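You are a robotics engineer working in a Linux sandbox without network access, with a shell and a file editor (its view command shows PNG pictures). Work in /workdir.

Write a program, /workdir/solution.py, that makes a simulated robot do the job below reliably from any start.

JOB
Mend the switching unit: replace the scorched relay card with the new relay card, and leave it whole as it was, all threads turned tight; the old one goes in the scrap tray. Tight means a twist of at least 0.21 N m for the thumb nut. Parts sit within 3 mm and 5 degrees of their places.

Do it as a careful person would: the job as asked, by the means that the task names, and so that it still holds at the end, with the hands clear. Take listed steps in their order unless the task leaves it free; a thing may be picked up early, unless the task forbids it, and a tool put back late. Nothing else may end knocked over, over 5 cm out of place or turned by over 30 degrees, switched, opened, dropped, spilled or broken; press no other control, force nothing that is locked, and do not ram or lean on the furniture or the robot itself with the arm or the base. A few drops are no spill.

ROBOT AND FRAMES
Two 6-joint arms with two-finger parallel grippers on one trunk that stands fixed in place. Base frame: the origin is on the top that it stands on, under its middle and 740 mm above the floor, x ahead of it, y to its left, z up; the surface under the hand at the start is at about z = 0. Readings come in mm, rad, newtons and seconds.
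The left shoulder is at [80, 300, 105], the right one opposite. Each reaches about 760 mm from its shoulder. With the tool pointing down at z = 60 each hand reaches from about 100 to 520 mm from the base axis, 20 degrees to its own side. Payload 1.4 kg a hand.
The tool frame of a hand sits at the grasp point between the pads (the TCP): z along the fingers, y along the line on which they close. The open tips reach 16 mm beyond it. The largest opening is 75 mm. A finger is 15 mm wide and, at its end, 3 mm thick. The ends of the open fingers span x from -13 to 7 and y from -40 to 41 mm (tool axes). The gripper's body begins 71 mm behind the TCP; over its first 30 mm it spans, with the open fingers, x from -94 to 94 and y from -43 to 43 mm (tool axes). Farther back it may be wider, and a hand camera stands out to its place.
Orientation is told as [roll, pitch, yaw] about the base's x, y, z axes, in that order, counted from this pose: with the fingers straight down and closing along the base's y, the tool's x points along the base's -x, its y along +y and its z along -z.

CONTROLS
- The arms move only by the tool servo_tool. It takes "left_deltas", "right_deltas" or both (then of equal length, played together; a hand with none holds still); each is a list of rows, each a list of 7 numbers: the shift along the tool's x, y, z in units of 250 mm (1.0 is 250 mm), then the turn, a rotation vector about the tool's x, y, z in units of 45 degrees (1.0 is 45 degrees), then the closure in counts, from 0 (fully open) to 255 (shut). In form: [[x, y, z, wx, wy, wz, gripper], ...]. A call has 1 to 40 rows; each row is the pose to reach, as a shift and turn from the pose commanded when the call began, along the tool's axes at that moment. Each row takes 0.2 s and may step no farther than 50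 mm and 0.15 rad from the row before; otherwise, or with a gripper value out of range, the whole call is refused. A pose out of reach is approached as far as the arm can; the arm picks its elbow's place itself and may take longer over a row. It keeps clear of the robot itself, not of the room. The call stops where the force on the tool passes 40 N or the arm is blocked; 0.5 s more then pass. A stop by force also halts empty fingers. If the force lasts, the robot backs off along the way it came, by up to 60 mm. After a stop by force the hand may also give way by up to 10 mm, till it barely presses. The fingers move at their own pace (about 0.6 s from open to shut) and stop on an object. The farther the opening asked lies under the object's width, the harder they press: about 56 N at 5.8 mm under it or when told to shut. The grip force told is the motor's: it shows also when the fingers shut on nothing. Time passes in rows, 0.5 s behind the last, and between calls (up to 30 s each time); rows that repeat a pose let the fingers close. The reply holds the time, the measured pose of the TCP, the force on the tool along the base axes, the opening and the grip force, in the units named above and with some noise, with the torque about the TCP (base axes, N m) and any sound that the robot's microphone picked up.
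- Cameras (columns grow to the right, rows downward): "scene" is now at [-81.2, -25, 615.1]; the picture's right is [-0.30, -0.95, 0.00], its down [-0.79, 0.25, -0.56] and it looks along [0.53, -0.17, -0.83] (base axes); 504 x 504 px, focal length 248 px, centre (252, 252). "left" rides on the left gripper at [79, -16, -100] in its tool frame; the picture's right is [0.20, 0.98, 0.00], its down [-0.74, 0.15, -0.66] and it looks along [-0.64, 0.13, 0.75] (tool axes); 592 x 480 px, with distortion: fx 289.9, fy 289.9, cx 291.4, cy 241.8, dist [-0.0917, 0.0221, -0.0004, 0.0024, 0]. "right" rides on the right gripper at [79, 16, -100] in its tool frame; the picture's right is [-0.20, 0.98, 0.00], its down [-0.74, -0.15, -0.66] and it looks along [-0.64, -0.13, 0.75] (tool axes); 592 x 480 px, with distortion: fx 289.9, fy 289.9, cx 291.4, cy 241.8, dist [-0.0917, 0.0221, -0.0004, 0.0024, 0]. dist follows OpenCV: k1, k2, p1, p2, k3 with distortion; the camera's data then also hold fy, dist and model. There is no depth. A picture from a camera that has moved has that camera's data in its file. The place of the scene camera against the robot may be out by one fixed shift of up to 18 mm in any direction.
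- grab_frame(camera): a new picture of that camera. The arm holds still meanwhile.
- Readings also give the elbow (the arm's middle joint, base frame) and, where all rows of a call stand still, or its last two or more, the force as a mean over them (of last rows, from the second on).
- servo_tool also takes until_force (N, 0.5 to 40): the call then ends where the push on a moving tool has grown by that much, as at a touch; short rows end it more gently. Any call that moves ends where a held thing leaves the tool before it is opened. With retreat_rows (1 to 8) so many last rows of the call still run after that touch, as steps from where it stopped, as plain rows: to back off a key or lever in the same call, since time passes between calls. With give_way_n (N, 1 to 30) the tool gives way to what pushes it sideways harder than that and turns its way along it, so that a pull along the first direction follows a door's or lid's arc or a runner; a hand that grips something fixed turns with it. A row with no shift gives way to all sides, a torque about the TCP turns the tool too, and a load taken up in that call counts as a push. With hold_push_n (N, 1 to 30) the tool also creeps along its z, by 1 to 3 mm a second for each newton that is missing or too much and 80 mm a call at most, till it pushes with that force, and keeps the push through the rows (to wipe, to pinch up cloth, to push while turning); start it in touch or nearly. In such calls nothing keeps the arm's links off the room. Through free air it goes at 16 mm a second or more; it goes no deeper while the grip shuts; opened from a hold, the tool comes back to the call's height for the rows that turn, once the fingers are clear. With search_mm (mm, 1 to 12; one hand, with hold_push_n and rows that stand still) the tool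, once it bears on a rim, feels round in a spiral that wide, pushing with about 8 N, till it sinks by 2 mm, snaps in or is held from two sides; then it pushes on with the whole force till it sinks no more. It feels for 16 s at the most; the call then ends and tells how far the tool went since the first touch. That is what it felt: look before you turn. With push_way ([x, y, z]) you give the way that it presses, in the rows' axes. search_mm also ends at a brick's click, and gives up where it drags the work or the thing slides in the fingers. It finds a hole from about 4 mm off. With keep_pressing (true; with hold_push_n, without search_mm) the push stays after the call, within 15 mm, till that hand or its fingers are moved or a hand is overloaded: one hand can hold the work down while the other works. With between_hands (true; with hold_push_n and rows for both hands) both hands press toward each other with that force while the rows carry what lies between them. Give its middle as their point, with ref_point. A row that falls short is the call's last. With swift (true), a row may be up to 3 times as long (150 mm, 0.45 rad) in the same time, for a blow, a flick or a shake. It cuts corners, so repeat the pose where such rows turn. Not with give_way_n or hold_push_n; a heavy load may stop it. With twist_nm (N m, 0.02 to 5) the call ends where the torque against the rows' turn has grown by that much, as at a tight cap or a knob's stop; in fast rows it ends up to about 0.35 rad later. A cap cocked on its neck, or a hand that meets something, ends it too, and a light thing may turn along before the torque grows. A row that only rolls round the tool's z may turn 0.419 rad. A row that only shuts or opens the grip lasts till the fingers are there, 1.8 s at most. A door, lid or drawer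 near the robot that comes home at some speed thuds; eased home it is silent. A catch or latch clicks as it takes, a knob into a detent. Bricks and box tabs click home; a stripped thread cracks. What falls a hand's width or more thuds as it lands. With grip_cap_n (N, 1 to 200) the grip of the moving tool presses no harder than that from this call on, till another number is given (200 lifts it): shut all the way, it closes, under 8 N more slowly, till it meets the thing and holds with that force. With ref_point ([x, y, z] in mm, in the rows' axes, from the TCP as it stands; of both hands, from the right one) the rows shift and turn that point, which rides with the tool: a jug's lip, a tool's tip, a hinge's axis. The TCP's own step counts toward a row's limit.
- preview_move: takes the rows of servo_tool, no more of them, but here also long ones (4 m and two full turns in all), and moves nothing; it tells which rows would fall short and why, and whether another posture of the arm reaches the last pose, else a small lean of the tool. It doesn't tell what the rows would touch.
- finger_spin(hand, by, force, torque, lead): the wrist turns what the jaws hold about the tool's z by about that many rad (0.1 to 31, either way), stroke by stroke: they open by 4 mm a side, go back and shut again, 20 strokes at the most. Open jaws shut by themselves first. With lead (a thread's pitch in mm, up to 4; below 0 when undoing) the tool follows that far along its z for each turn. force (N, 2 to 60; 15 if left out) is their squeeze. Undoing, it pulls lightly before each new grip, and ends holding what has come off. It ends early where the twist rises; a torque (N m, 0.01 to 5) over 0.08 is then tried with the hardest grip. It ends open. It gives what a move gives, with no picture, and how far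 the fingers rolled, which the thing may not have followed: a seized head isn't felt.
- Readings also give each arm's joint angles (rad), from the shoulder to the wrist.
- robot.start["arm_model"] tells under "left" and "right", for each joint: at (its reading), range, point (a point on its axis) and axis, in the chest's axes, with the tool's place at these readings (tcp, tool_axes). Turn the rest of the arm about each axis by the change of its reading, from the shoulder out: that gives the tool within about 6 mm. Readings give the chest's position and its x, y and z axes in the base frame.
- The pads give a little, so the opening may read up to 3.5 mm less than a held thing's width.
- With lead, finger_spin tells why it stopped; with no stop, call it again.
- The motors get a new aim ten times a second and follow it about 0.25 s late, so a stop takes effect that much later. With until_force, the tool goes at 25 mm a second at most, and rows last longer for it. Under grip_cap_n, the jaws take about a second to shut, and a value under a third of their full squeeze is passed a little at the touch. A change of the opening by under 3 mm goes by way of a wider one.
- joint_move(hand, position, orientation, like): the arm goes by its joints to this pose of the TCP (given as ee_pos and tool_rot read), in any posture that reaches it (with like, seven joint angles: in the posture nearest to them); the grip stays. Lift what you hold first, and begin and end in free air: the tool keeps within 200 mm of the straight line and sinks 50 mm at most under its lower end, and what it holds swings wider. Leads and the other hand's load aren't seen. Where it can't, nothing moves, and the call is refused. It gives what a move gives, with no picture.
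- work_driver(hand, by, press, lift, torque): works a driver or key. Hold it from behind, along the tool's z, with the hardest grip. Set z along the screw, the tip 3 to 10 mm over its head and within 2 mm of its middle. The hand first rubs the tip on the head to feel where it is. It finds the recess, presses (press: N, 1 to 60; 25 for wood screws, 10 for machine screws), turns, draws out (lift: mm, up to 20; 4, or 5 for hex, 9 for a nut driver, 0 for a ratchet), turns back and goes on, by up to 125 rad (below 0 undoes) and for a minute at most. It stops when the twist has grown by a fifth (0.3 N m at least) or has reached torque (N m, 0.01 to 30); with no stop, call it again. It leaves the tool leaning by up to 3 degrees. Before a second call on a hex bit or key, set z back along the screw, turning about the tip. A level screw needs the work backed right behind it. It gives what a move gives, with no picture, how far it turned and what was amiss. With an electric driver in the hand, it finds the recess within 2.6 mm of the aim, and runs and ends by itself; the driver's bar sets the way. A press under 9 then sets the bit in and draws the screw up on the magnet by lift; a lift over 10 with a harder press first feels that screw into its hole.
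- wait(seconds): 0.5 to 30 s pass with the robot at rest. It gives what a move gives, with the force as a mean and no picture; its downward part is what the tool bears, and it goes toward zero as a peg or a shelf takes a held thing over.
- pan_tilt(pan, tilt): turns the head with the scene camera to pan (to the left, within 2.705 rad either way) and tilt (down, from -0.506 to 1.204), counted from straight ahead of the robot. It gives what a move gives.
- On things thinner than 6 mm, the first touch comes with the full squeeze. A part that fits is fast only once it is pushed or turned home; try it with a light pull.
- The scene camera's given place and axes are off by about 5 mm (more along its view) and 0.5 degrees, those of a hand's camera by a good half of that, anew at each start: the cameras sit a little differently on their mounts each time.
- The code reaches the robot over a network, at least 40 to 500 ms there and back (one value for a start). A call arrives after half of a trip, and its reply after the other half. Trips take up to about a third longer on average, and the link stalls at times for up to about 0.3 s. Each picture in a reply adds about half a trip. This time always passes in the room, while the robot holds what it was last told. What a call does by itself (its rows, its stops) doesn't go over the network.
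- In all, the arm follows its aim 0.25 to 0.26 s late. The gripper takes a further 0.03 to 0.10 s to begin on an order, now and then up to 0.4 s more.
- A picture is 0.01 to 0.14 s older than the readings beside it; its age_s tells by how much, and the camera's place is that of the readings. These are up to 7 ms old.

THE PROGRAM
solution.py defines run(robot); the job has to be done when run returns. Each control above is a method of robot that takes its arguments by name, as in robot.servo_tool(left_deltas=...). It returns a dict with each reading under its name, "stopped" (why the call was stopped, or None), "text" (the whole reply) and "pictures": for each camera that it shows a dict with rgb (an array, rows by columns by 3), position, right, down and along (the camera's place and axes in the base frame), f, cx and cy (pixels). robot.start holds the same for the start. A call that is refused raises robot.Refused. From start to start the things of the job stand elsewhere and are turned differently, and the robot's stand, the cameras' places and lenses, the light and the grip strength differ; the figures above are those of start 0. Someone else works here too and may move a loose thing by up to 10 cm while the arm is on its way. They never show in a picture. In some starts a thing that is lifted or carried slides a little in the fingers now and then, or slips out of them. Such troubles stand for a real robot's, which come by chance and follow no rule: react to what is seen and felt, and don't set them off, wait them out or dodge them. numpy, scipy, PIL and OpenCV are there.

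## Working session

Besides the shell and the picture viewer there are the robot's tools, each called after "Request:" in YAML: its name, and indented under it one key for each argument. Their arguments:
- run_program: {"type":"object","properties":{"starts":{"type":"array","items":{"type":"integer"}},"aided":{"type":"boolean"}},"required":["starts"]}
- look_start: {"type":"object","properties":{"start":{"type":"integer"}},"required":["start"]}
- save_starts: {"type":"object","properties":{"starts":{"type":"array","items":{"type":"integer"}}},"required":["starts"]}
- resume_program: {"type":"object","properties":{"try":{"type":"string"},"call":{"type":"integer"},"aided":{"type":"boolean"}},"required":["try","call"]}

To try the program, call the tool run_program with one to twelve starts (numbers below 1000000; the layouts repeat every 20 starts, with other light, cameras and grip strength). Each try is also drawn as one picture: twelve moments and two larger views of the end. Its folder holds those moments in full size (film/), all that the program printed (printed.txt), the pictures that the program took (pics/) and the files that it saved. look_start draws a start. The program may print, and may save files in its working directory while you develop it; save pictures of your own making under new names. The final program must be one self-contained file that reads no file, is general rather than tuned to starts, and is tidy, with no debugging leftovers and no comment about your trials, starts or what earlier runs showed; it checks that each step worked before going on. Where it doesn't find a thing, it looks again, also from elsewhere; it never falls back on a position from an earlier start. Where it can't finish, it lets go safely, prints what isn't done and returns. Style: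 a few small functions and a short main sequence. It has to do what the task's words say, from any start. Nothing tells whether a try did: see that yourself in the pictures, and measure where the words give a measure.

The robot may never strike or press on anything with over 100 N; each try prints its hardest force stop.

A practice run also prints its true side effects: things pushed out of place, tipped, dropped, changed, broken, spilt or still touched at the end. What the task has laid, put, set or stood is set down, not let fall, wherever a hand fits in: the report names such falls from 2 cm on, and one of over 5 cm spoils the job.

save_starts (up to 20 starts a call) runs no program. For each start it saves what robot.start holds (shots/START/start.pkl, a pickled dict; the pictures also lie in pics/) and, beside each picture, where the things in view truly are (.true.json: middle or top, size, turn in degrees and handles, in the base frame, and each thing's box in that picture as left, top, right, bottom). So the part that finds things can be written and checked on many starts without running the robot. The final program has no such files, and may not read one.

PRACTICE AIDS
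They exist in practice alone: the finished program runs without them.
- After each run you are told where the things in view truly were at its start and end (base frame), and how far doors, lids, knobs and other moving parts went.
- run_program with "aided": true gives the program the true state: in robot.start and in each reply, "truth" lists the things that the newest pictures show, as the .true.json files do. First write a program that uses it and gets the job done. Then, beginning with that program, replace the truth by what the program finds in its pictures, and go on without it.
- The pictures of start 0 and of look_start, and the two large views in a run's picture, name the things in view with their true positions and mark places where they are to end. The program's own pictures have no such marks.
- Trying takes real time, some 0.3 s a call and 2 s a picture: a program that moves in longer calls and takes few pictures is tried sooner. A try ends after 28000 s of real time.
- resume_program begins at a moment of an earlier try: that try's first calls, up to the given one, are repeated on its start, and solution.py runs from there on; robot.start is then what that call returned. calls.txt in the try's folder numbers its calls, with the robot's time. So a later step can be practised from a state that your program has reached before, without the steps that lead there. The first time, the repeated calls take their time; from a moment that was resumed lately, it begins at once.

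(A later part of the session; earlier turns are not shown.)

```bash
cd /workdir/dev; sh mkfinal.sh; cat p1_geom.py p2_models.py p3_vision.py p3b_chart.py
```

```text
once: ['run']
1431 lines; longest 136 ; over 120: 32 ; longest fn [(18, 'solve'), (19, 'screw_on'), (20, '__init__'), (21, '__init__')]
"""Mends the switching unit: opens it, swaps the scorched relay card for the new one and closes it again.

The arms' readings are too coarse for this work, so each hand is guided by its own camera: shape models of
the unit and of its parts are fitted to the edges in the picture. Lengths are in mm, poses are 4 x 4 matrices.
"""
from collections import namedtuple

import cv2
import numpy as np
from scipy import ndimage
from scipy.spatial import ConvexHull
from scipy.spatial.transform import Rotation


# ---------------------------------------------------------------- poses

def pose(x=0.0, y=0.0, z=0.0, yaw=0.0, pitch=0.0, roll=0.0):
    """Pose from a place and from angles in degrees."""
    T = np.eye(4)
    T[:3, :3] = Rotation.from_euler("xyz", [roll, pitch, yaw], degrees=True).as_matrix()
    T[:3, 3] = x, y, z
    return T


def twist(step):
    """Pose from a shift and a rotation vector in degrees."""
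    T = np.eye(4)
    T[:3, :3] = cv2.Rodrigues(np.radians(step[3:6]))[0]
    T[:3, 3] = step[:3]
    return T


def untwist(T):
    return np.r_[T[:3, 3], Rotation.from_matrix(T[:3, :3]).as_rotvec(degrees=True)]


def inv(T):
    return np.linalg.inv(T)


def carry(T, points):
    return np.asarray(points, float) @ T[:3, :3].T + T[:3, 3]


def gap(A, B):
    """Shift and turn, along the outer axes, that lead from pose A to pose B."""
    return np.r_[B[:3, 3] - A[:3, 3], untwist(B @ inv(A))[3:]]


def moved(T, step):
    """The pose shifted and turned about its own origin, along the outer axes."""
    out = twist(np.r_[step, np.zeros(6 - len(step))])
    out[:3, :3] = out[:3, :3] @ T[:3, :3]
    out[:3, 3] += T[:3, 3]
    return out


def raised(T, height):
    return moved(T, [0, 0, height])


def yaw_of(T):
    return np.degrees(np.arctan2(-T[0, 1], T[1, 1]))


def tilt_of(T):
    return np.degrees(np.arccos(np.clip(T[2, 2], -1, 1)))


def wrapped(angle, period=360):
    return (angle + period / 2) % period - period / 2


def axes_change(frame, T):
    """Turns a small step along the axes of frame into the same step along those of T."""
    return np.array([untwist(inv(T) @ frame @ twist(step) @ inv(frame) @ T) for step in 0.01 * np.eye(6)]).T / 0.01


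def norm(vector):
    return np.linalg.norm(vector, axis=-1)


def first(entry):
    return entry[0]


# ---------------------------------------------------------------- shapes

def box(xs, ys, zs):
    return np.array([(x, y, z) for x in xs for y in ys for z in zs], float)


def bevelled(xs, ys, zs, bevel):
    spans = np.array([xs, ys, zs], float)
    return np.vstack([box(*spans + np.outer(1 - full, [bevel, -bevel])) for full in np.eye(3)])


def disc(x, y, radius, zs, sides=24):
    angles = np.arange(sides) * 2 * np.pi / sides
    return np.array([(x + radius * np.cos(a), y + radius * np.sin(a), z) for a in angles for z in zs])


class Shape:
    """Convex pieces, each given as (corners, colour, weight of its outline), with points along their edges."""

    def __init__(self, pieces, spacing=2.0, clear=False):
        self.clear = clear
        self.colours = np.array([colour for _, colour, _ in pieces], float)
        self.corners = np.vstack([corners for corners, _, _ in pieces])
        planes, marks = [], []
        for index, (corners, _, weight) in enumerate(pieces):
            hull = ConvexHull(corners)
            planes.append(np.unique(hull.equations.round(6), axis=0))
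            for i, j in [(i, j) for i, near in enumerate(hull.neighbors) for j in near if i < j and weight]:
                first, second = hull.equations[[i, j], :3]
                if first @ second < 0.9999:
                    a, b = corners[np.intersect1d(hull.simplices[i], hull.simplices[j])]
                    count = max(1, round(norm(b - a) / spacing))
                    marks += [np.r_[a + (b - a) * (k + 0.5) / count, (b - a) / norm(b - a), first, second, index, weight]
                              for k in range(count)]
        self.planes = np.vstack(planes).astype(np.float32)
        self.starts = np.cumsum([0] + [len(p) for p in planes[:-1]])
        self.marks = np.array(marks).reshape(-1, 14)

    def outline(self, eye):
        """Points, directions, piece numbers and weights along the pieces' outlines as seen from eye."""
        m = self.marks
        sight = m[:, :3] - eye
        m = m[(np.sum(sight * m[:, 6:9], 1) < 0) != (np.sum(sight * m[:, 9:12], 1) < 0)]
        return m[:, :3], m[:, 3:6], m[:, 12].astype(int), m[:, 13]

    def cast(self, eye, rays):
        """Depth and number of the first piece that each ray meets."""
        slope = rays.astype(np.float32) @ self.planes[:, :3].T + np.float32(1e-9)
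        depth = -(self.planes[:, :3] @ eye + self.planes[:, 3]).astype(np.float32) / slope
        enter = np.maximum.reduceat(np.where(slope < 0, depth, 0), self.starts, axis=1)
        leave = np.minimum.reduceat(np.where(slope > 0, depth, np.inf), self.starts, axis=1)
        enter[enter >= leave] = np.inf
        return enter.min(1), enter.argmin(1)

    def clearance(self, points):
        """About how far the nearest of the points stays from the shape."""
        return np.maximum.reduceat(points @ self.planes[:, :3].T + self.planes[:, 3], self.starts, axis=1).min()


BENCH, BLACK, WHITE, STEEL, GLASS = (120, 155, 120), (42, 42, 50), (210, 205, 200), (150, 148, 140), (156, 156, 159)
RED, BRASS, GREEN, ORANGE = (200, 55, 45), (200, 170, 80), (49, 132, 73), (220, 150, 55)
SOOT, SHADE, FINGER = (45, 35, 30), (30, 35, 35), (62, 62, 60)
RED_TINT, GREEN_TINT, ORANGE_TINT = (1.45, 0.52), (-0.55, 0.08), (0.87, 0.66)  # departures from the bench's hue
STUD_Y, STUD_TOP, TRAY_FLOOR, NUT_GRIP = 98, 85, 4, 4.2
TIP = 14.8  # the fingertips' reach beyond the TCP


def placed(pieces, T):
    return [(carry(T, corners), colour, weight) for corners, colour, weight in pieces]


def unit_pieces():
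    """The bare unit, long side along y: base, plate, pillars, studs, sockets and corner brackets."""
    pieces = [(box((-53.3, 53.3), (-123.3, 123.3), (0, 20.3)), STEEL, 0),
              (box((-52.3, 52.3), (-122.3, 122.3), (20.3, 23.8)), BLACK, 1)]
    for end in (-1, 1):
        pieces += [(disc(0, end * STUD_Y, 10, (23.8, 64)), STEEL, 0.7),
                   (disc(0, end * STUD_Y, 4, (64, STUD_TOP), 12), STEEL, 0.5),
                   (box((-12.3, 12.3), (end * 57.2, end * 71), (23.8, 43.1)), WHITE, 1)]
        for side in (-1, 1):
            pieces += [(box((side * 32.5, side * 28.1), (end * 36.2, end * 55.4), (23.8, 34.5)), WHITE, 1),
                       (box((side * 32.5, side * 14.1), (end * 51, end * 55.4), (23.8, 34.5)), WHITE, 1)]
    return pieces


def card_pieces(scorched=False):
    """A relay card: the board with its notch, three relays with their chips, and two sockets."""
    pieces = [(box(xs, ys, zs), colour, 1) for zs, colour in (((0, 5.9), SHADE), ((5.9, 7.3), GREEN))
              for xs, ys in (((-27.2, 20.2), (-50.1, 50.1)), ((20.2, 27.2), (-50.1, -30.2)), ((20.2, 27.2), (-18, 50.1)))]
    for y in (-19.1, 0, 19.1):
        pieces += [(bevelled((-12, 16.1), (y - 7.45, y + 7.45), (7.3, 23.2), 0.85), SOOT if scorched and y >= 0 else ORANGE, 1),
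                   (box((-22.9, -18), (y - 2.4, y + 3.2), (7.3, 8.2)), BLACK, 0 if scorched else 1)]
    for y in (-47, 33.2):
        pieces += [(box(xs, y + np.array(ys), (7.3, 13.4)), WHITE, 1) for xs, ys in
                   (((-12, 12), (0, 1.75)), ((-12, 12), (12.05, 13.8)), ((-12, -10.25), (0, 13.8)), ((10.25, 12), (0, 13.8)))]
    return pieces + [(disc(0, 8, 25, (7.3, 7.4)), SOOT, 0)] * scorched


def plug_pieces():
    body = [(bevelled((-11.75, 11.75), (-19.1, 19.1), (6.5, 26), 1.5), GREEN, 1)]
    tongues = [(box((-9, 9), (y - 3.5, y + 3.5), (0, 6.5)), GREEN, 0.5) for y in (-12, 12)]
    return body + tongues + [(disc(x, y, 2.05, (26, 26.1), 10), STEEL, 1) for x in (-6, 0, 6) for y in (-12, 12)]


def guard_pieces():
    return [(box((-28, 28), (-116, 116), (0, 8)), GLASS, 1)]


def nut_pieces():
    return [(disc(0, 0, 14.3, (4.3, 14), 36), RED, 1), (disc(0, 0, 10.8, (0, 4.3)), RED, 0.3),
            *[(disc(0, 0, 6, zs), BRASS, 1) for zs in ((-0.1, 0), (14, 14.1))],
            *[(disc(0, 0, 4.2, zs), SOOT, 0.5) for zs in ((-0.2, -0.1), (14.1, 14.2))]]


def tray_pieces():
    rim = [(58, 78), (53, 83), (-53, 83), (-58, 78), (-58, -78), (-53, -83), (53, -83), (58, -78)]
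    posts = [box((x - 2, x + 2), (y - 2, y + 2), (0, 30)) for x, y in rim]
    walls = [(np.vstack([posts[k - 1], posts[k]]), RED, 1) for k in range(len(rim))]
    return walls + [(np.vstack(posts).clip(max=(99, 99, TRAY_FLOOR)), RED, 0)]


def leaflet_pieces(height):
    """The leaflet, which leans back, and the room under it, up to this height."""
    return [(np.vstack([box((0.58 * z, 0.58 * height + 4), (-211, 211), (z,)) for z in (0, height)]), WHITE, 1)]


def finger_pieces(opening, sign):
    """The two fingers and the gripper's body in the tool's frame; the hands are mirror images."""
    pieces = []
    for side, root, thickness, slope in ((sign, -49.3, 23.1, 0.898), (-sign, -54.4, 25.4, 0.848)):
        levels = [(TIP, 6.03, 0.1, 2.89), (-10.7, 5.56, 0.66, 7.75), (root, 6.1, 3.6, thickness),
                  (-58, 6.1, 3.9, thickness), (-72, 6.1, 3.9, thickness)]
        rings = [box((front, -5.69 - slope * (TIP - z)), side * (opening / 2 + np.array([inner, outer])), (z,))
                 for z, front, inner, outer in levels]
        pieces += [(np.vstack(rings[k:k + 2]), FINGER, weight) for k, weight in enumerate((3, 1, 0.5, 0))]
    return pieces + [(box((-90, 8), (-62, 62), (-110, -64)), FINGER, 0)]


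def gripper_points(width, sign):
    """Points over the fingers as they shut on this width, the gripper's body and the camera, in the tool's frame."""
    tip = box((-6, 6), width / 2 + np.linspace(0, 12, 4), (TIP,))
    root = box((-94, 6), width / 2 + np.linspace(3, 34, 4), (-58,))
    finger = np.linspace(tip, root, 12).reshape(-1, 3)
    body = box(np.linspace(-94, 10, 5), np.linspace(-62, 62, 5), (-68,))
    return np.vstack([finger, finger * (1, -1, 1), body, box((45, 75, 105), sign * np.array([-15, 16, 45]), (-80,))])


# ---------------------------------------------------------------- fitting shapes to pictures

OPPONENT = np.array([[0.25, 0.25, 0.25], [1, -1, 0], [0.4, 0.4, -0.8]], np.float32).T
HAZE = 0.35  # how much a clear thing veils what is behind it


class View:
    """One picture with its lens. Poses here are in the camera's frame."""

    def __init__(self, picture):
        self.rgb = np.asarray(picture["rgb"])
        self.tones = cv2.GaussianBlur(self.rgb.astype(np.float32), (0, 0), 0.6) @ OPPONENT
        self.K = np.array([[picture["f"], 0, picture["cx"]], [0, picture.get("fy", picture["f"]), picture["cy"]], [0, 0, 1]])
        self.dist = np.array(picture.get("dist", np.zeros(5)), float)
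        self.told = pose(*picture["position"])
        self.told[:3, :3] = Rotation.from_matrix(np.c_[picture["right"], picture["down"], picture["along"]]).as_matrix()
        self.place, self.foreground = self.told, []
        self.shows_unit = self.shows_load = False

    def pixels(self, points):
        k1, k2, p1, p2, k3 = self.dist
        x, y = np.clip(points[:, :2] / np.maximum(points[:, 2:], 1e-3), -9, 9).T
        r2 = x * x + y * y
        radial = 1 + r2 * (k1 + r2 * (k2 + r2 * k3))
        bent = np.c_[x * radial + 2 * p1 * x * y + p2 * (r2 + 2 * x * x), y * radial + p1 * (r2 + 2 * y * y) + 2 * p2 * x * y]
        return bent * np.diag(self.K)[:2] + self.K[:2, 2]

    def rays(self, pixels):
        flat = cv2.undistortPoints(np.array(pixels, float).reshape(-1, 1, 2), self.K, self.dist)[:, 0]
        return np.c_[flat, np.ones(len(flat))]

    def shows(self, pixels, margin=3):
        return np.all((pixels > margin) & (pixels < np.array(self.rgb.shape[1::-1]) - 1 - margin), axis=-1)

    def sample(self, pixels):
        pixels = pixels.astype(np.float32)
        return cv2.remap(self.tones, pixels[..., 0], pixels[..., 1], cv2.INTER_CUBIC, borderMode=cv2.BORDER_REPLICATE)

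    def staged(self, scene):
        """Shapes with their poses in the base frame, as they stand before the camera behind the fingers."""
        return [(shape, inv(self.place) @ T) for shape, T in scene] + self.foreground

    def on_level(self, pixels, height):
        """Where the pixels' rays meet a level plane, in the base frame."""
        rays = self.rays(pixels) @ self.place[:3, :3].T
        return self.place[:3, 3] + rays * (height - self.place[2, 3]) / np.minimum(rays[:, 2:], -1e-3)


def render(scene, rays):
    """Colour, shape number and piece number seen along each ray; scene lists (shape, pose)."""
    depth, colour = np.full(len(rays), 1e9), np.tile(np.array(BENCH, float), (len(rays), 1))
    owner, piece = np.full(len(rays), -1), np.full(len(rays), -1)
    for number, (shape, T) in sorted(enumerate(scene), key=lambda entry: entry[1][0].clear):
        reach, which = shape.cast(inv(T)[:3, 3], rays @ T[:3, :3])
        near = reach < depth
        colour[near] += (shape.colours[which[near]] - colour[near]) * (HAZE if shape.clear else 1)
        if number == 0 or not shape.clear:
            depth[near], owner[near], piece[near] = reach[near], number, which[near]
    return colour, owner, piece


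def expected_edges(view, shape, T, others):
    """The outline points that should show as edges: points, pixels, normals, steps in tone and weights."""
    points, along, piece, weight = shape.outline(inv(T)[:3, 3])
    pixels = view.pixels(carry(T, points))
    normal = (view.pixels(carry(T, points + 0.2 * along)) - pixels)[:, ::-1] * [1, -1]
    weight = weight * np.clip(norm(normal) / 0.3, 0, 1)
    normal /= norm(normal)[:, None] + 1e-9
    keep = np.flatnonzero(view.shows(pixels) & (weight > 0.02))
    step = np.zeros((len(points), 3))
    if len(keep):
        sides = [render([(shape, T)] + others, view.rays(pixels[keep] + way * normal[keep])) for way in (-1.5, 1.5)]
        own = [(owner == 0) & (which == piece[keep]) for _, owner, which in sides]
        step[keep] = (sides[1][0] - sides[0][0]) @ OPPONENT
        cover = np.min([s.cast(inv(P)[:3, 3], view.rays(pixels[keep]) @ P[:3, :3])[0]
                        for s, P in [(shape, T)] + others if s is shape or not s.clear], axis=0)
        keep = keep[(own[0] != own[1]) & (norm(step[keep]) > 12) & (cover > carry(T, points[keep])[:, 2] - 2)]
    return points[keep], pixels[keep], normal[keep], step[keep], weight[keep]


def edge_strength(view, pixels, normal, step, span):
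    """For each point, how well the picture shows its step in tone at each whole pixel along its normal."""
    line = pixels[:, None] + np.arange(-span - 1, span + 2)[:, None] * normal[:, None]
    tones = np.mean([view.sample(line + k * (normal[:, ::-1] * [1, -1])[:, None]) for k in (-1, 0, 1)], axis=0)
    change = tones[:, 2:] - tones[:, :-2]
    strength = np.maximum(np.sum(change * (step / norm(step)[:, None])[:, None], 2), 0)
    return strength * (strength / (norm(change) + 1e-3)) / (0.4 * norm(step)[:, None] + 8)


def best_guess(strength, slopes, weight, offset):
    """The change of pose, in units of its spread, that lays most of the points on edges."""
    random, span = np.random.default_rng(0), strength.shape[1] // 2
    rows = random.permutation(len(weight))[:250]
    strength, slopes, weight = np.minimum(strength[rows], 0.6), slopes[rows], weight[rows] / weight[rows].sum()
    best = np.zeros((1, slopes.shape[1]))
    for scatter in (1.0, 0.45, 0.25, 0.12, 0.06):
        blur = max(0.7, scatter * span / 10)
        table = ndimage.gaussian_filter1d(ndimage.maximum_filter1d(strength, 1 + 2 * int(blur), axis=1), blur, axis=1)
        tries = np.vstack([best, best[np.arange(1500) % len(best)] + scatter * random.normal(size=(1500, best.shape[1]))])
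        columns = np.clip(np.rint(tries @ slopes.T).astype(int) + span, 0, 2 * span)
        score = table[np.arange(len(rows)), columns] @ weight - 0.003 * np.sum((tries + offset) ** 2, 1)
        best = tries[np.argsort(-score)[:25]]
    return best[0]


def nearest_edges(strength):
    """For each point the offset of the edge that lies nearest, and whether there is one."""
    span = strength.shape[1] // 2
    left, middle, right = strength[:, :-2], strength[:, 1:-1], strength[:, 2:]
    offsets = np.arange(1 - span, span) + 0.5 * (right - left) / np.maximum(2 * middle - left - right, 1e-6)
    merit = np.where((middle >= left) & (middle > right) & (middle > 0.15), middle / (1 + (offsets / 2.5) ** 2), 0)
    column = merit.argmax(1)
    found = merit.max(1) > 0
    return np.where(found, offsets[np.arange(len(column)), column], span), found


class Fit:
    """A shape's pose in a view. spread tells how far the guess may be off, along and about the shape's own axes."""
    POINTS_PER_EDGE = 9  # so many points share their error

    def __init__(self, view, shape, guess, spread, others=(), searches=2):
        spread = np.diag(np.array(spread, float)) if np.ndim(spread) == 1 else spread
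        self.pose, self.quality, self.count, self.information = guess, 0.0, 0, np.zeros((6, 6))
        state = np.zeros(6)
        for turn in range(searches + 3):
            points, pixels, normal, step, weight = expected_edges(view, shape, self.pose, list(others))
            if len(points) < 10:
                self.quality = 0.0
                return
            slopes = np.array([np.sum((view.pixels(carry(self.pose @ twist(d), points)) - pixels) * normal, 1)
                               for d in 0.01 * np.eye(6)]).T / 0.01
            if turn < searches:
                narrow = 0.4 ** turn
                span = int(np.clip(2.5 * narrow * np.median(norm(slopes @ spread)), 5, 60))
                strength = edge_strength(view, pixels, normal, step, span)
                state += narrow * best_guess(strength, narrow * slopes @ spread, weight, 0 * state)
            else:
                offsets, found = nearest_edges(edge_strength(view, pixels, normal, step, 5))
                state = self.settle(state, slopes, spread, offsets, weight, found)
                self.debug = points, pixels, normal, offsets, found, weight
            self.pose = guess @ twist(spread @ state)

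    def settle(self, state, slopes, spread, offsets, weight, found):
        """Robust least squares on the edges' offsets."""
        change, J = np.zeros(6), slopes @ spread
        for scale in (2.0, 1.2, 0.8, 0.6, 0.6):
            trust = weight * found / (1 + ((offsets - J @ change) / scale) ** 2) / self.POINTS_PER_EDGE
            change = np.linalg.solve(J.T * trust @ J + np.eye(6), J.T * trust @ offsets - state)
        good = found & (np.abs(offsets - J @ change) < 1.0)
        by_axis = (weight * good) @ slopes[:, :2] ** 2 / (weight @ slopes[:, :2] ** 2 + 1)
        self.quality, self.count = min(weight[good].sum() / weight.sum(), 2 * by_axis.min()), int(good.sum())
        self.information = slopes.T * trust @ slopes
        return state + change


class Chart:
    """The bench from above, as one view shows it. Tint and light are counted against the bench's own green."""
    CELL = 3
    GRID = np.stack(np.meshgrid(np.arange(0, 630, CELL), np.arange(-660, 660, CELL), [0], indexing="ij"), -1)[:, :, 0]

    def __init__(self, view):
        self.view = view
        self.rays = carry(inv(view.place), self.GRID)
        pixels = view.pixels(self.rays.reshape(-1, 3)).reshape(*self.GRID.shape[:2], 2)
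        fingers = render(view.foreground, self.rays.reshape(-1, 3))[1].reshape(self.GRID.shape[:2]) == 0
        self.tones, self.in_view = view.sample(pixels), view.shows(pixels) & ~fingers
        self.middle = view.on_level([view.K[:2, 2] * (1, 0.5 if view.foreground else 1)], 0)[0, :2].clip((60, -600), (570, 600))
        shade, hue = self.tones[..., 0], self.tones[..., 1:] / np.maximum(self.tones[..., :1], 1)
        green = self.in_view & (hue[..., 0] < -0.1) & (np.abs(self.GRID).max(-1) < 420)
        green |= not green.any()
        self.bench_hue = np.median(hue[green], axis=0)
        self.tint, self.light = hue - self.bench_hue, self.in_view * shade / np.median(shade[green])

    def cells(self, points):
        return np.rint((points[..., :2] - self.GRID[0, 0, :2]) / self.CELL).astype(np.int32)

    def outline(self, shape, T):
        """The cells behind the shape's corners."""
        eye, points = self.view.place[:3, 3], carry(T, shape.corners)
        return self.cells(eye + (points - eye) * eye[2] / np.maximum(eye[2] - points[:, 2:], 20))

    def hidden(self, scene):
        mask = np.zeros(self.GRID.shape[:2], np.uint8)
        for shape, T in scene:
            cv2.fillConvexPoly(mask, cv2.convexHull(self.outline(shape, T)[:, ::-1].copy()), 1)
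        return mask > 0

    def bare(self):
        return np.pad(ndimage.median_filter((norm(self.tint) < 0.15) & (self.light > 0.55), 3)[1:-1, 1:-1], 1)

    def tinted(self, tint):
        along, across = np.moveaxis(self.tint @ np.array([tint, (-tint[1], tint[0])]).T / norm(tint) ** 2, -1, 0)
        return (along > 0.5) & (np.abs(across) < 0.12 * (along + 1 / norm(tint))) & (self.light > 0.2)

    def patches(self, tint, scene):
        """The middles of the patches of this tint that lie outside the scene's shapes."""
        cells = self.tinted(tint) & ~ndimage.binary_dilation(self.hidden(scene), iterations=2)
        labels, count = ndimage.label(ndimage.uniform_filter(cells.astype(float), 7) > 0.35)
        return [self.GRID[labels == label + 1].mean(0) for label in range(count)]

    def overlap(self, tint, scene):
        """How well the first shape of the scene and the patch of its tint cover each other."""
        near = ndimage.binary_dilation(self.hidden(scene[:1]), iterations=8) & self.in_view
        if not near.any():
            return 0
        owner, tinted = render(self.view.staged(scene), self.rays[near])[1], self.tinted(tint)[near]
        return np.sum(tinted & (owner == 0)) / (1 + np.sum(tinted & (owner < 0) | (owner == 0)))

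    def veil(self, shape, scene):
        """How well and where a clear oblong shows best, by the paler green of the bench under it."""
        paleness = cv2.blur(-self.tint @ self.bench_hue / norm(self.bench_hue) ** 2, (2, 2))
        votes = np.interp(paleness, [0.08, 0.22, 0.55, 0.7], [-0.5, 0.5, 0.5, 0]) * (self.light > 0.45) * ~self.hidden(scene)
        window, found = self.GRID[:91, :91] - self.GRID[45, 45], []
        for yaw in range(0, 180, 6):
            beyond = (np.abs(carry(pose(yaw=-yaw), window)) - shape.corners.max(0))[..., :2].max(-1)
            inside, rim = beyond <= 2, (2 < beyond) & (beyond < 17)
            score = cv2.filter2D(votes, -1, inside / inside.sum() - rim / rim.sum(), borderType=cv2.BORDER_CONSTANT)
            found.append((score.max(), pose(*self.GRID.reshape(-1, 3)[score.argmax()], yaw)))
        return max(found, key=first)

    def sides(self):
        """How far the bench reaches to the right and to the left."""
        across = self.GRID[0, ndimage.binary_opening(self.bare(), iterations=2).sum(0) > 15, 1]
        return across.min(), across.max()

    def likeness(self, shape, whole, T):
        """For each cell, how much it looks as if the shape, a telling part of the whole, stood there, turned as in T."""
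        outline, origin = self.outline(shape, T), self.cells(T[:3, 3])
        low, high = np.maximum(outline.min(0) - 4, 0), outline.max(0) + 5
        window = np.s_[low[0]:high[0], low[1]:high[1]]
        rays = self.rays[window]
        colour, owner, _ = render([(shape, inv(self.view.place) @ T)], rays.reshape(-1, 3))
        pattern = cv2.GaussianBlur(colour.reshape(rays.shape).astype(np.float32) @ OPPONENT, (0, 0), 1)
        own = owner.reshape(rays.shape[:2]) == 0
        mask = own | ndimage.binary_dilation(own, iterations=4) & ~self.hidden([(whole, T)])[window]
        padded = cv2.copyMakeBorder(self.tones, origin[0] - low[0], high[0] - origin[0],
                                    origin[1] - low[1], high[1] - origin[1], cv2.BORDER_REFLECT)
        score = cv2.matchTemplate(padded, pattern, cv2.TM_CCOEFF_NORMED, mask=mask.astype(np.uint8))
        return np.where(np.abs(score) <= 1, score, 0)[:self.GRID.shape[0], :self.GRID.shape[1]]

    def likeliest(self, shape, whole, poses, allowed):
        """The best likeness of the shape on the allowed cells, and its pose there."""
        scores = np.array([self.likeness(shape, whole, T) for T in poses]) * allowed
        turn, *cell = np.unravel_index(scores.argmax(), scores.shape)
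        return scores.max(), pose(*self.GRID[tuple(cell)], yaw_of(poses[turn]))
```

```bash
cd /workdir/dev; cat p4_arm.py p5_hand.py; sed -n 1,330p p6_job.py
```

```text
# ---------------------------------------------------------------- arms

JOINTS = [0, 1, 3, 4, 5, 6]
DOWN = pose(pitch=180)


class Trouble(Exception):
    """A step that could not be done."""


class Arm:
    """An arm's kinematics, with a model, learnt from sightings, of how its true pose departs from its readings."""
    SPREAD = np.r_[[11, 11, 3, 1.5, 1.5, 1], np.tile([1.5, 1.5, 1.5, 0.5, 0.5, 0.5], 6), [1, 1, 1, 2, 2, 4]]
    NOISE = np.array([0.8, 0.8, 0.6, 0.3, 0.3, 0.2])

    def __init__(self, model, chest):
        self.at, self.point, self.axis, limits = (np.array(model[key], float)[JOINTS] for key in ("at", "point", "axis", "range"))
        self.low, self.high = limits[:, 0] + 0.04, limits[:, 1] - 0.04
        self.chest, self.tool = pose(*chest), pose(*model["tcp"])
        self.tool[:3, :3] = Rotation.from_matrix(np.transpose(model["tool_axes"])).as_matrix()
        self.foot = carry(self.chest, self.point[0])[:2]
        self.normal, self.evidence = np.eye(len(self.SPREAD)), np.zeros(len(self.SPREAD))
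        self.errors = np.zeros(len(self.SPREAD))
        self.last_seen, self.residue = np.zeros(6), np.zeros(6)

    def chain(self, q):
        """The pose that is read at these joint angles, and its slopes by each link's errors and by the joints."""
        T, frames = self.chest, []
        for point, axis, angle in zip(self.point, self.axis, q - self.at):
            turn = twist(np.r_[point, np.degrees(angle) * axis])
            frames.append((T[:3, :3], carry(T, point)))
            turn[:3, 3] -= turn[:3, :3] @ point
            T = T @ turn
        T = T @ self.tool
        links = np.zeros((7, 6, 6))
        for link, (R, origin) in zip(links, frames + [(T[:3, :3], T[:3, 3])]):
            x, y, z = np.radians(T[:3, 3] - origin)
            link[:3, :3] = link[3:, 3:] = R
            link[:3, 3:] = np.array([[0, z, -y], [-z, 0, x], [y, -x, 0]]) @ R
        return T, np.hstack([*links, np.einsum("jab,jb->aj", links[:6, :, 3:], self.axis)])

    def read_pose(self, q):
        return self.chain(q)[0]

    def elbow(self, q):
        point = self.point[2]
        for origin, axis, angle in zip(self.point[1::-1], self.axis[1::-1], (q - self.at)[1::-1]):
            point = origin + Rotation.from_rotvec(angle * axis).apply(point - origin)
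        return carry(self.chest, point)

    def departure(self, q, slopes):
        """The step from the read pose to the true one. Near the last sighting, what the model left over counts too."""
        return slopes @ self.errors + self.residue * np.exp(-np.sum((q - self.last_seen) ** 2) / 0.5)

    def true_pose(self, q, read=None):
        T, slopes = self.chain(q)
        return moved(T if read is None else read, self.departure(q, slopes))

    def doubt(self, q):
        """Covariance of the true pose."""
        slopes = self.chain(q)[1] * self.SPREAD
        return slopes @ np.linalg.solve(self.normal, slopes.T) + np.diag(self.NOISE ** 2)

    def learn(self, q, read, seen, information):
        rows = self.chain(q)[1] * self.SPREAD
        weighted = rows.T @ inv(inv(information + 1e-6 * np.eye(6)) + np.diag(self.NOISE ** 2))
        self.normal += weighted @ rows
        self.evidence += weighted @ gap(read, seen)
        scaled = np.linalg.solve(self.normal, self.evidence)
        self.errors, self.last_seen, self.residue = scaled * self.SPREAD, q, gap(read, seen) - rows @ scaled

    def bearing(self, T):
        return np.degrees(np.arctan2(*(T[:2, 3] - self.foot)[::-1]))

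    def solve(self, target, q=None):
        """Joint angles for a true pose, leaning the tool if need be, and by how much they miss (mm and degrees)."""
        weights = np.array([1, 1, 1, 0.3, 0.3, 0.6])
        if q is None:
            bearing = self.bearing(target)
            q = np.radians([bearing * self.axis[0, 2], 17, 86, 75, 90, wrapped(yaw_of(target) - bearing) * self.axis[5, 2]])
        q = q.clip(self.low, self.high)
        for _ in range(40):
            T, slopes = self.chain(q)
            miss = gap(moved(T, self.departure(q, slopes)), target)
            J, free = slopes[:, -6:] * weights[:, None], np.ones(6, bool)
            for _ in range(3):
                step = np.radians(np.linalg.solve((J * free).T @ (J * free) + 1e-3 * np.eye(6), (J * free).T @ (miss * weights)))
                free &= ~((q <= self.low) & (step < 0) | (q >= self.high) & (step > 0))
            if np.abs(step).max() < 1e-4:
                break
            q = np.clip(q + step * min(1, 0.3 / np.abs(step).max()), self.low, self.high)
        return q, norm(miss)


class Hand:
    """One arm with its gripper and camera. Targets are true poses of the TCP.
    At its retreat the hand is out of the other's way and of the scene camera's sight, but still over the bench."""
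    ROW_UNITS = np.array([250, 250, 250, 45, 45, 45])
    TRAVEL_LEVEL = STUD_TOP + 19

    def __init__(self, robot, side, bench_ends):
        self.robot, self.side, self.sign = robot, side, 1 if side == "left" else -1
        self.arm = Arm(robot.start["arm_model"][side], robot.start["chest position"])
        self.reply, self.width, self.resting = robot.start, 75, False
        self.load, self.hold, self.trail, self.mishaps, self.heard = None, None, [], [], ""
        room = np.clip(self.arm.foot[1] + 170 * self.sign, bench_ends[0] + 170, bench_ends[1] - 170) - self.arm.foot[1]
        self.retreat = pose(*self.arm.foot, 170, np.degrees(np.arcsin(room / 230))) @ pose(230) @ DOWN
        view = View(robot.start["pictures"][side])
        self.mount = inv(Fit(view, self.fingers(), inv(view.told) @ self.read, [3, 2, 3, 0.3, 0.3, 0.3]).pose)

    def reading(self, name):
        return np.array(self.reply[f"{self.side}_{name}"])

    def fingers(self):
        return Shape(finger_pieces(self.reading("opening"), self.sign))

    @property
    def q(self):
        return self.reading("joint angles")[JOINTS]

    @property
    def read(self):
        return pose(*self.reading("ee_pos"), *np.degrees(self.reading("tool_rot"))[::-1]) @ DOWN

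    @property
    def pose(self):
        return self.arm.true_pose(self.q, self.read)

    def way(self, q0, q1, pace):
        """True poses, each with a posture near it, along a straight way that is bent round the arm's own foot."""
        A, B = self.arm.true_pose(q0), self.arm.true_pose(q1)
        step = gap(A, B)
        nearest = min(230, norm(A[:2, 3] - self.arm.foot), norm(B[:2, 3] - self.arm.foot))
        count = int(max(norm(step[:3]) / pace, norm(step[3:]) / 6, np.abs(q1 - q0)[[0, 5]].sum() / 0.12)) + 1
        for share in np.arange(1, count + 1) / count:
            q = q0 + share * (q1 - q0)
            T = self.arm.true_pose(q)
            T[:3, 3] = A[:3, 3] + share * step[:3]
            outward = T[:2, 3] - self.arm.foot
            T[:2, 3] = self.arm.foot + outward * max(1, nearest / norm(outward))
            yield T, q

    def play(self, path, widths=None, **options):
        """Follows read poses, as steps from the present one. Returns why the arm stopped early, if it did."""
        start, rows = self.read, []
        for A, B, width in zip([start] + path, path, widths or [self.width] * len(path)):
            way = gap(A, B)
            count = int(max(norm(way[:3]) / 48, norm(way[3:]) / 8.2) / (3 if options.get("swift") else 1)) + 1
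            rows += [(moved(A, way * (k + 1) / count), width) for k in range(count)]
        self.resting, self.width = False, rows[-1][1]
        for first in range(0, len(rows), 40):
            batch = rows[first:first + 40]
            deltas = [[*untwist(inv(start) @ T) / self.ROW_UNITS, round(255 * (1 - width / 75))] for T, width in batch]
            self.reply = self.robot.servo_tool(**{f"{self.side}_deltas": deltas}, **options)
            self.heard += str(self.reply.get("heard") or "")
            self.follow_load()
            if self.reply["stopped"]:
                break
            start = batch[-1][0]
        return self.reply["stopped"]

    def follow_load(self):
        if self.load:
            self.load.pose = self.pose @ self.hold
            if self.reading("opening") < 4:
                part, self.load = self.load, None
                part.lose("slipped out of the fingers")

    def move(self, *targets, pace=30, **options):
        postures = [self.q] + [self.arm.solve(T)[0] for T in targets]
        way = [point for q0, q1 in zip(postures, postures[1:]) for point in self.way(q0, q1, pace)]
        self.trail = [self.read] + [self.arm.read_pose(self.arm.solve(T, q)[0]) for T, q in way]
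        return self.play(self.trail[1:], **options)

    def fail(self, what, where=None):
        """Ends the step, and keeps the pose in mind so that the next try takes another."""
        self.mishaps.append(self.pose if where is None else where)
        raise Trouble(f"the {self.side} hand {what}")

    def back_off(self, path, target):
        self.play(path if self.load else path + [raised(path[-1], 30)])
        self.fail("was held up on its way", target)

    def pass_through(self, *targets, pace=30):
        """Moves through the targets. If the arm is held up, it backs off the way it came."""
        if self.move(*targets, pace=pace) or norm(gap(self.pose, targets[-1])[:3]) > 25:
            self.back_off(self.trail[np.argmin([norm(gap(self.read, T)) for T in self.trail])::-1][:7], targets[-1])

    def go(self, target, within=0.8, pace=15):
        """Moves through free air, and makes up for what the soft arm falls short by."""
        misses = []
        for _ in range(3):
            self.pass_through(target, pace=pace)
            misses.append(gap(self.pose, target))
            if norm(misses[-1]) < within:
                return
        if norm(misses[-1][:3]) > 9:
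            self.back_off([moved(self.read, -sum(misses))], target)

    def aloft(self, T):
        """The pose over T at which the fingers and their load pass over everything on the bench."""
        points = np.vstack([[0, 0, TIP]] + ([carry(self.hold, self.load.shape.corners)] if self.load else []))
        return raised(T, self.TRAVEL_LEVEL - carry(T, points)[:, 2].min())

    def travel(self, target):
        """Goes up, then across to the pose aloft of the target."""
        self.pass_through(max(self.pose, self.aloft(self.pose), key=lambda T: T[2, 3]), self.aloft(target))

    def jaws(self, width, **options):
        self.play([self.read], [min(width, 75)], **options)

    def rest(self):
        if not self.resting:
            self.pass_through(self.aloft(self.pose), self.retreat)
            self.resting = True


# ---------------------------------------------------------------- the things of the job

class Thing:
    """Something on the bench. period is the turn after which it looks the same, berth how far the gripper keeps off."""

    def __init__(self, name, pieces, period=360, tint=None, clear=False, berth=4):
        self.name, self.period, self.tint, self.berth = name, period, tint, berth
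        self.shape, self.pose = Shape(pieces, clear=clear), None

    def alike(self, T):
        return [T @ pose(yaw=yaw) for yaw in range(0, 360, self.period)]


class Part(Thing):
    """A part of the unit. seat is its pose in the unit, entry the height over it at which it is free,
    and each grip gives the place of the fingertips, the tool's yaw and the part's width there."""

    def __init__(self, name, pieces, seat, entry, grips, **looks):
        super().__init__(name, pieces, **looks)
        self.seat, self.entry, self.grips, self.round = seat, entry, grips, self.period < 90
        self.spot, self.lost = None, False
        size = self.shape.corners.max(0)
        self.middle = (0, 0, 0.6 * size[2])
        self.footprint = box(np.linspace(-size[0], size[0], 3), np.linspace(-size[1], size[1], 9), (0,))

    @property
    def tipped(self):
        return tilt_of(self.pose) > 45

    def stood(self, spot, attitude, step):
        """The part in this attitude, resting on the spot and turned all round in steps of so many degrees."""
        turned = [spot @ pose(yaw=yaw) @ attitude for yaw in range(0, 360, step)]
        return [moved(T, spot[:3, 3] - [*carry(T, self.middle)[:2], carry(T, self.shape.corners)[:, 2].min()]) for T in turned]

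    def offset(self, goal):
        """The part's step from the goal, or from the pose like it that lies nearest."""
        step = min((gap(T, self.pose) for T in self.alike(goal)), key=norm)
        return step * [1, 1, 1, 1, 1, not self.round]

    def proud(self, goal):
        """How far the corner that is raised most stands over where it would be at the goal."""
        return np.max(carry(self.pose, self.shape.corners)[:, 2] - carry(goal, self.shape.corners)[:, 2])

    def lose(self, how):
        self.lost = True
        raise Trouble(f"the {self.name} {how}")


class Job:
    def __init__(self, robot):
        self.robot, self.chart = robot, Chart(View(robot.start["pictures"]["scene"]))
        self.sides = self.chart.sides()
        self.hands = [Hand(robot, side, self.sides) for side in ("left", "right")]
        self.unit = Thing("switching unit", unit_pieces())
        self.tray = Thing("scrap tray", tray_pieces(), period=180, tint=RED_TINT)
        self.leaflet = Thing("leaflet", leaflet_pieces(265), berth=20)
        ends = (("left", 1), ("right", -1))
        grips = [((0, 0, NUT_GRIP), yaw, 28.5) for yaw in range(0, 360, 30)]
        self.nuts = [Part(f"{side} thumb nut", nut_pieces(), pose(0, end * STUD_Y, 72), 16, grips, period=30, tint=RED_TINT)
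                     for side, end in ends]
        grips = [((0, 45 * end, 0.7), -90 * end, 56) for _, end in ends]
        self.guard = Part("guard", guard_pieces(), pose(z=64), 24, grips, period=180, clear=True)
        grips = [((0, 0, 13), yaw, 23.5) for yaw in (-90, 90)] + [((0, 0, 17), yaw, 38) for yaw in (0, 180)]
        self.plugs = [Part(f"{side} link plug", plug_pieces(), pose(0, end * 52, 37), 10, grips, period=180, tint=GREEN_TINT)
                      for side, end in ends]
        grips = [((2, 0, 11), yaw, 28) for yaw in (-90, 90)] + [((2, 0, 16.5), yaw, 53) for yaw in (0, 180)]
        self.old_card = Part("scorched relay card", card_pieces(scorched=True), pose(z=30), 9, grips, tint=ORANGE_TINT)
        self.new_card = Part("new relay card", card_pieces(), pose(z=30), 9, grips, tint=ORANGE_TINT)
        self.fitted = [self.old_card, *self.plugs, self.guard, *self.nuts]
        self.things = [self.unit, self.tray, self.leaflet, self.new_card, *self.fitted]

    def home(self, part):
        return self.unit.pose @ part.seat

    def seated(self, part):
        step = part.offset(self.home(part))
        return not part.lost and not self.holder(part) and norm(step[:2]) < 5 and abs(step[2]) < part.entry

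    def holder(self, part):
        return next((hand for hand in self.hands if hand.load is part), None)

    def nearest_hand(self, T):
        return min(self.hands, key=lambda hand: norm(T[:2, 3] - hand.arm.foot))

    def known(self, *but):
        return [thing for thing in self.things if thing.pose is not None and thing not in but]

    def scene(self, *but):
        return [(thing.shape, thing.pose) for thing in self.known(*but)]

    def rest(self, but=None):
        for hand in self.hands:
            if hand is not but:
                hand.rest()


# ---------------------------------------------------------------- seeing

def fit_thing(job, view, thing, guess, spread, searches=3):
    """Fits a thing from a guess in the base frame; the other things and the fingers may hide parts of it."""
    if np.ndim(spread) == 1:
        spread = axes_change(pose(*guess[:3, 3]), guess) * spread
    return Fit(view, thing.shape, inv(view.place) @ guess, spread, view.staged(job.scene(thing)), searches)


def sight(job, view, thing, spread, guesses=None, least=0.5):
    """Takes the thing's pose from the view, if it shows there. Where it fits badly, it is sought farther afield too."""
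    found = []
    for widening, handicap in ((1, 0), (2.5, 0.08)):
        fits = [fit_thing(job, view, thing, guess, widening * np.array(spread)) for guess in guesses or [thing.pose]]
        found += [(fit.quality * (fit.count > 20) - handicap, view.place @ fit.pose) for fit in fits]
        quality, seen = max(found, key=first)
        if quality > 0.7:
            break
    if quality > least:
        thing.pose = seen
    return quality > least


def look(job, hand):
    """Takes a picture with the hand's camera, and from it the hand's true pose and the pose of its load."""
    view = View(job.robot.grab_frame(camera=hand.side)["pictures"][hand.side])
    view.place, view.foreground = hand.pose @ hand.mount, [(hand.fingers(), inv(hand.mount))]
    if hand.load:
        spread = axes_change(hand.pose @ pose(z=10), hand.load.pose) * [2.5, 0.7, 2.5, 1, 4, 1]
        view.shows_load = sight(job, view, hand.load, spread, least=0.45)
        hand.hold = inv(hand.pose) @ hand.load.pose
    if job.unit.pose is not None:
        change = axes_change(pose(*hand.pose[:3, 3]), job.unit.pose)
        fit = fit_thing(job, view, job.unit, job.unit.pose, 1.3 * change @ np.linalg.cholesky(hand.arm.doubt(hand.q)))
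        view.shows_unit = fit.quality > 0.45 and fit.count > 100
        if view.shows_unit:
            hand.arm.learn(hand.q, hand.read, job.unit.pose @ inv(hand.mount @ fit.pose), change.T @ fit.information @ change)
            view.place = hand.pose @ hand.mount
            hand.follow_load()
    return view


def survey(job):
    """A chart of the bench from the scene camera, with the arms out of the way."""
    job.rest()
    view = View(job.robot.grab_frame(camera="scene")["pictures"]["scene"])
    if job.unit.pose is not None:
        fit = fit_thing(job, view, job.unit, job.unit.pose, [4, 4, 4, 0.2, 0.2, 0.2])
        if fit.quality > 0.6:
            view.place = job.unit.pose @ inv(fit.pose)
    job.chart = Chart(view)
    return job.chart


def look_at(job, thing, place, height):
    """A chart from so far over a place, by the hand that gets there most easily, if either does."""
    stands = [(abs(lean) / 2 + abs(shift) / 5, hand,
               moved(pose(*place[:3, 3], hand.arm.bearing(place) + turn, lean), (shift, 0, height)) @ DOWN)
              for hand in job.hands for turn in (0, -45, 45, -90, 90) for lean in (0, -20) for shift in (0, 50, -50)]
    cost, hand, stand = min(((cost + awkwardness(job, hand, thing, T, 60), hand, T) for cost, hand, T in stands), key=first)
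    if cost > 2 * HARD:
        return None
    job.rest(but=hand)
    hand.width = 0 if hand.load else 75
    hand.travel(stand)
    hand.go(stand, within=5)
    return Chart(look(job, hand))


def charts(job, thing):
    """Charts from the scene camera, then from the hands' cameras over the thing's last place and all over the bench."""
    places = [thing.pose[:2, 3]] if thing.pose is not None else []
    yield survey(job)
    for place in places + [(370, 0), (300, 170), (300, -170), (180, 0), (330, 350), (330, -350)]:
        if chart := look_at(job, thing, pose(*place), 150):
            yield chart


def locate(job, chart, thing, shape, yaws=range(-90, 90, 10)):
    """Takes the pose of a large thing that stands on the bench from the chart, if this shape of it shows there."""
    allowed, place = chart.in_view & ~chart.hidden(job.scene(thing, job.old_card)), chart.middle
    for _ in range(2):
        likeness, found = chart.likeliest(shape, thing.shape, [pose(*place, 0, yaw) for yaw in yaws], allowed)
        place = found[:2, 3] if likeness > 0.3 else place
    if likeness > 0.5:
        thing.pose = found
        sight(job, chart.view, thing, [8, 8, 0.01, 0.01, 0.01, 6], least=0.3)
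    return likeness > 0.5


def find(job, thing, shape=None):
    if not any(locate(job, chart, thing, shape or thing.shape) for chart in charts(job, thing)):
        raise Trouble(f"the {thing.name} is nowhere to be seen")


def find_things(job):
    job.robot.pan_tilt(pan=0, tilt=1.0)
    closed = unit_pieces() + placed(card_pieces(scorched=True), job.old_card.seat)
    closed = [piece for piece in closed if np.ptp(piece[0], axis=0).max() > 25]
    closed += [(carry(job.guard.seat, job.guard.shape.corners), (125, 130, 130), 0)]
    closed += [piece for nut in job.nuts for piece in placed(nut_pieces()[:1], nut.seat)]
    find(job, job.unit, Shape(closed))
    for part in job.fitted:
        part.pose = job.home(part)
    locate(job, job.chart, job.leaflet, Shape(leaflet_pieces(15)), range(-44, 45, 2))
    for thing in (job.tray, job.new_card):
        find(job, thing)


def get_bearings(job, hand):
    """Shows the unit to a hand's camera from several sides, so that the arm's errors become known."""
    job.rest(but=hand)
    sightings = 0
    for x, y, yaw in ((0, 40, 0), (-20, 90, 80), (0, 70, -70), (-30, 20, -30), (0, 100, 30), (20, 60, 0)):
        place = job.unit.pose @ pose(x, y * hand.sign)
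        hand.travel(pose(*place[:3, 3], hand.arm.bearing(place) + (yaw + 20) * hand.sign) @ DOWN)
        hand.jaws(75)
        sightings += look(job, hand).shows_unit
        if sightings == 3:
            return
    raise Trouble(f"the {hand.side} hand's camera does not find the unit")


# ---------------------------------------------------------------- planning

Plan = namedtuple("Plan", "cost hand grip width goal")
HARD, HOPELESS = 45, 150  # the awkwardness beyond which another way is sought, and beyond which none is tried


def crowding(job, part, points):
    """How much too near the points come to the robot's posts, the bench's ends, the bench and the things on it."""
    posts = [((0, 0), 80)] + [(hand.arm.foot, 100) for hand in job.hands]
    shift = np.mean([hand.arm.errors[:2] for hand in job.hands], axis=0)
    cost = sum(2 * max(0, radius - norm(points[:, :2] - shift - post).min()) for post, radius in posts)
    cost += 2 * max(0, job.sides[0] + 35 - points[:, 1].min(), points[:, 1].max() + 35 - job.sides[1])
    cost += 4 * max(0, -points[:, 2].min())
    for thing in job.known(part):
        clearance = thing.shape.clearance(carry(inv(thing.pose), points))
        cost += 4 * max(0, thing.berth - clearance) + 20 * max(0, -clearance)
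    return cost


def awkwardness(job, hand, part, T, width):
    """What speaks against a pose of the tool: it is hard to reach, it failed before, or the gripper has no room."""
    if tilt_of(T @ DOWN) > 42:
        return np.inf
    q, miss = hand.arm.solve(T)
    aloft = raised(T, max(0, hand.TRAVEL_LEVEL + 25 - T[2, 3]))
    reach = norm(hand.arm.read_pose(q)[:2, 3] - hand.arm.foot)
    cost = 10 * miss + 10 * hand.arm.solve(aloft, q)[1] + 10 * max(0, abs(q[5]) - 1.6)
    cost += max(0, 240 - reach) / 10 + max(0, reach - 400) / 30 + max(0, -hand.sign * hand.arm.bearing(T) - 72) / 2
    cost += 2 * max(0, job.sides[0] + 75 - hand.arm.elbow(q)[1], hand.arm.elbow(q)[1] + 75 - job.sides[1])
    cost += sum(max(0, 210 - norm(T[:2, 3] - other.retreat[:2, 3])) for other in job.hands if other is not hand)
    cost += sum(25 for mishap in hand.mishaps if norm(gap(mishap, T) * [1, 1, 0.2, 1, 1, 1]) < 20)
    return cost + crowding(job, part, carry(T, gripper_points(width, hand.sign)))


def sweep(job, hand, part, grip, *ends):
    """How much too near the part swings to anything tall while it is carried from one pose to another."""
    postures = [hand.arm.solve(raised(T, hand.TRAVEL_LEVEL - T[2, 3]) @ grip)[0] for T in ends]
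    return crowding(job, part, np.vstack([carry(T @ inv(grip), part.footprint) for T, _ in hand.way(*postures, 30)]))


def grips_on(job, part):
    """The ways to hold the part, as (cost, hand, the tool's pose in the part's frame, width)."""
    if hand := job.holder(part):
        return [(0, hand, inv(hand.hold), float(hand.reading("opening")))]
    if part.tipped:
        return [(0, hand, pose(*part.middle, yaw, lean) @ DOWN @ pose(z=1 - TIP), width)
                for lean in range(0, 360, 18) for _, yaw, width in part.grips if yaw % 90 == 0 for hand in job.hands]
    threaded = part.round and job.seated(part)
    return [(abs(lean) / 4 + 8 * (tips[2] > 15), hand, raised(pose(*tips, yaw, lean), abs(lean) / 10) @ DOWN @ pose(z=-TIP), width)
            for lean in ((0,) if threaded else (0, -14, 14, -26, 26)) for tips, yaw, width in part.grips
            for hand in ([job.nearest_hand(part.pose)] if threaded else job.hands)]


def best_plan(job, part, start, goals):
    """The hand and grip that take the part from the start to one of the goals most easily."""
    best = Plan(np.inf, *[None] * 4)
    for cost, hand, grip, width in grips_on(job, part):
        cost += 2 * hand.resting
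        if cost < best.cost and (cost := cost + awkwardness(job, hand, part, start @ grip, width)) < best.cost:
            for goal in goals:
                total = cost + awkwardness(job, hand, part, goal @ grip, width) + norm(gap(start, goal)[3:]) / 45
                if total < best.cost and (total := total + sweep(job, hand, part, grip, start, goal)) < best.cost:
                    best = Plan(total, hand, grip, width, goal)
    return best


def feasible(part, plan):
    if plan.cost > HOPELESS:
        raise Trouble(f"there is no safe way to move the {part.name}")
    return plan


def free_spots(job, part):
    """Poses on the bare bench at which the part could be laid aside, best first."""
    chart, home, spots = job.chart, job.home(part), []
    taken = job.scene(part) + [(other.shape, other.spot) for other in job.fitted if other.spot is not None and other is not part]
    room = ndimage.distance_transform_edt(chart.bare() & ~chart.hidden(taken)) * chart.CELL
    places = chart.GRID[30:150:2, 80:-80:4].reshape(-1, 3)
    for turn in (0,) if part.round else (0, -30, 30, -60, 60, 90):
        cells = chart.cells(places[:, None] + carry(pose(yaw=yaw_of(home) + turn), part.footprint)).clip(0)
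        margin = room[cells[..., 0], cells[..., 1]].min(1)
        cost = norm(places - carry(job.unit.pose, part.seat[:3, 3] - (110, 0, 0))) + abs(turn) + 5 * np.maximum(0, 30 - margin)
        cost += 3 * np.maximum(0, 225 - places[:, 0]) * (part is not job.guard)  # clear of the nooks by the posts
        spots += [(cost[k], np.r_[places[k], yaw_of(home) + turn]) for k in np.flatnonzero(margin > 14)]
    given = []
    for _, spot in sorted(spots, key=first):
        if len(given) < 60 and all(norm(spot - other) > 36 for other in given):
            given.append(spot)
            yield pose(*spot)


def choose_spot(job, part, goals=None):
    """Picks a spot to which the part is easily brought, and from which it is easily brought on to the goals."""
    tried = []
    for spot in free_spots(job, part):
        cost = best_plan(job, part, part.pose, part.alike(spot)).cost + len(tried) / 2
        tried.append((cost + (best_plan(job, part, spot, goals).cost if goals else 0), spot))
        if min(tried, key=first)[0] < 8 + len(tried) / 2:
            break
    if not tried:
        raise Trouble(f"there is no room on the bench for the {part.name}")
    part.spot = min(tried, key=first)[1]


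# ---------------------------------------------------------------- handling

def close_look(job, part, goals):
    """Looks for the part from just over where it should be."""
    cost, hand, grip, _, _ = best_plan(job, part, part.pose, goals)
    if cost > HARD:
        _, hand, grip, _, _ = feasible(part, best_plan(job, part, part.pose, [part.pose]))
```

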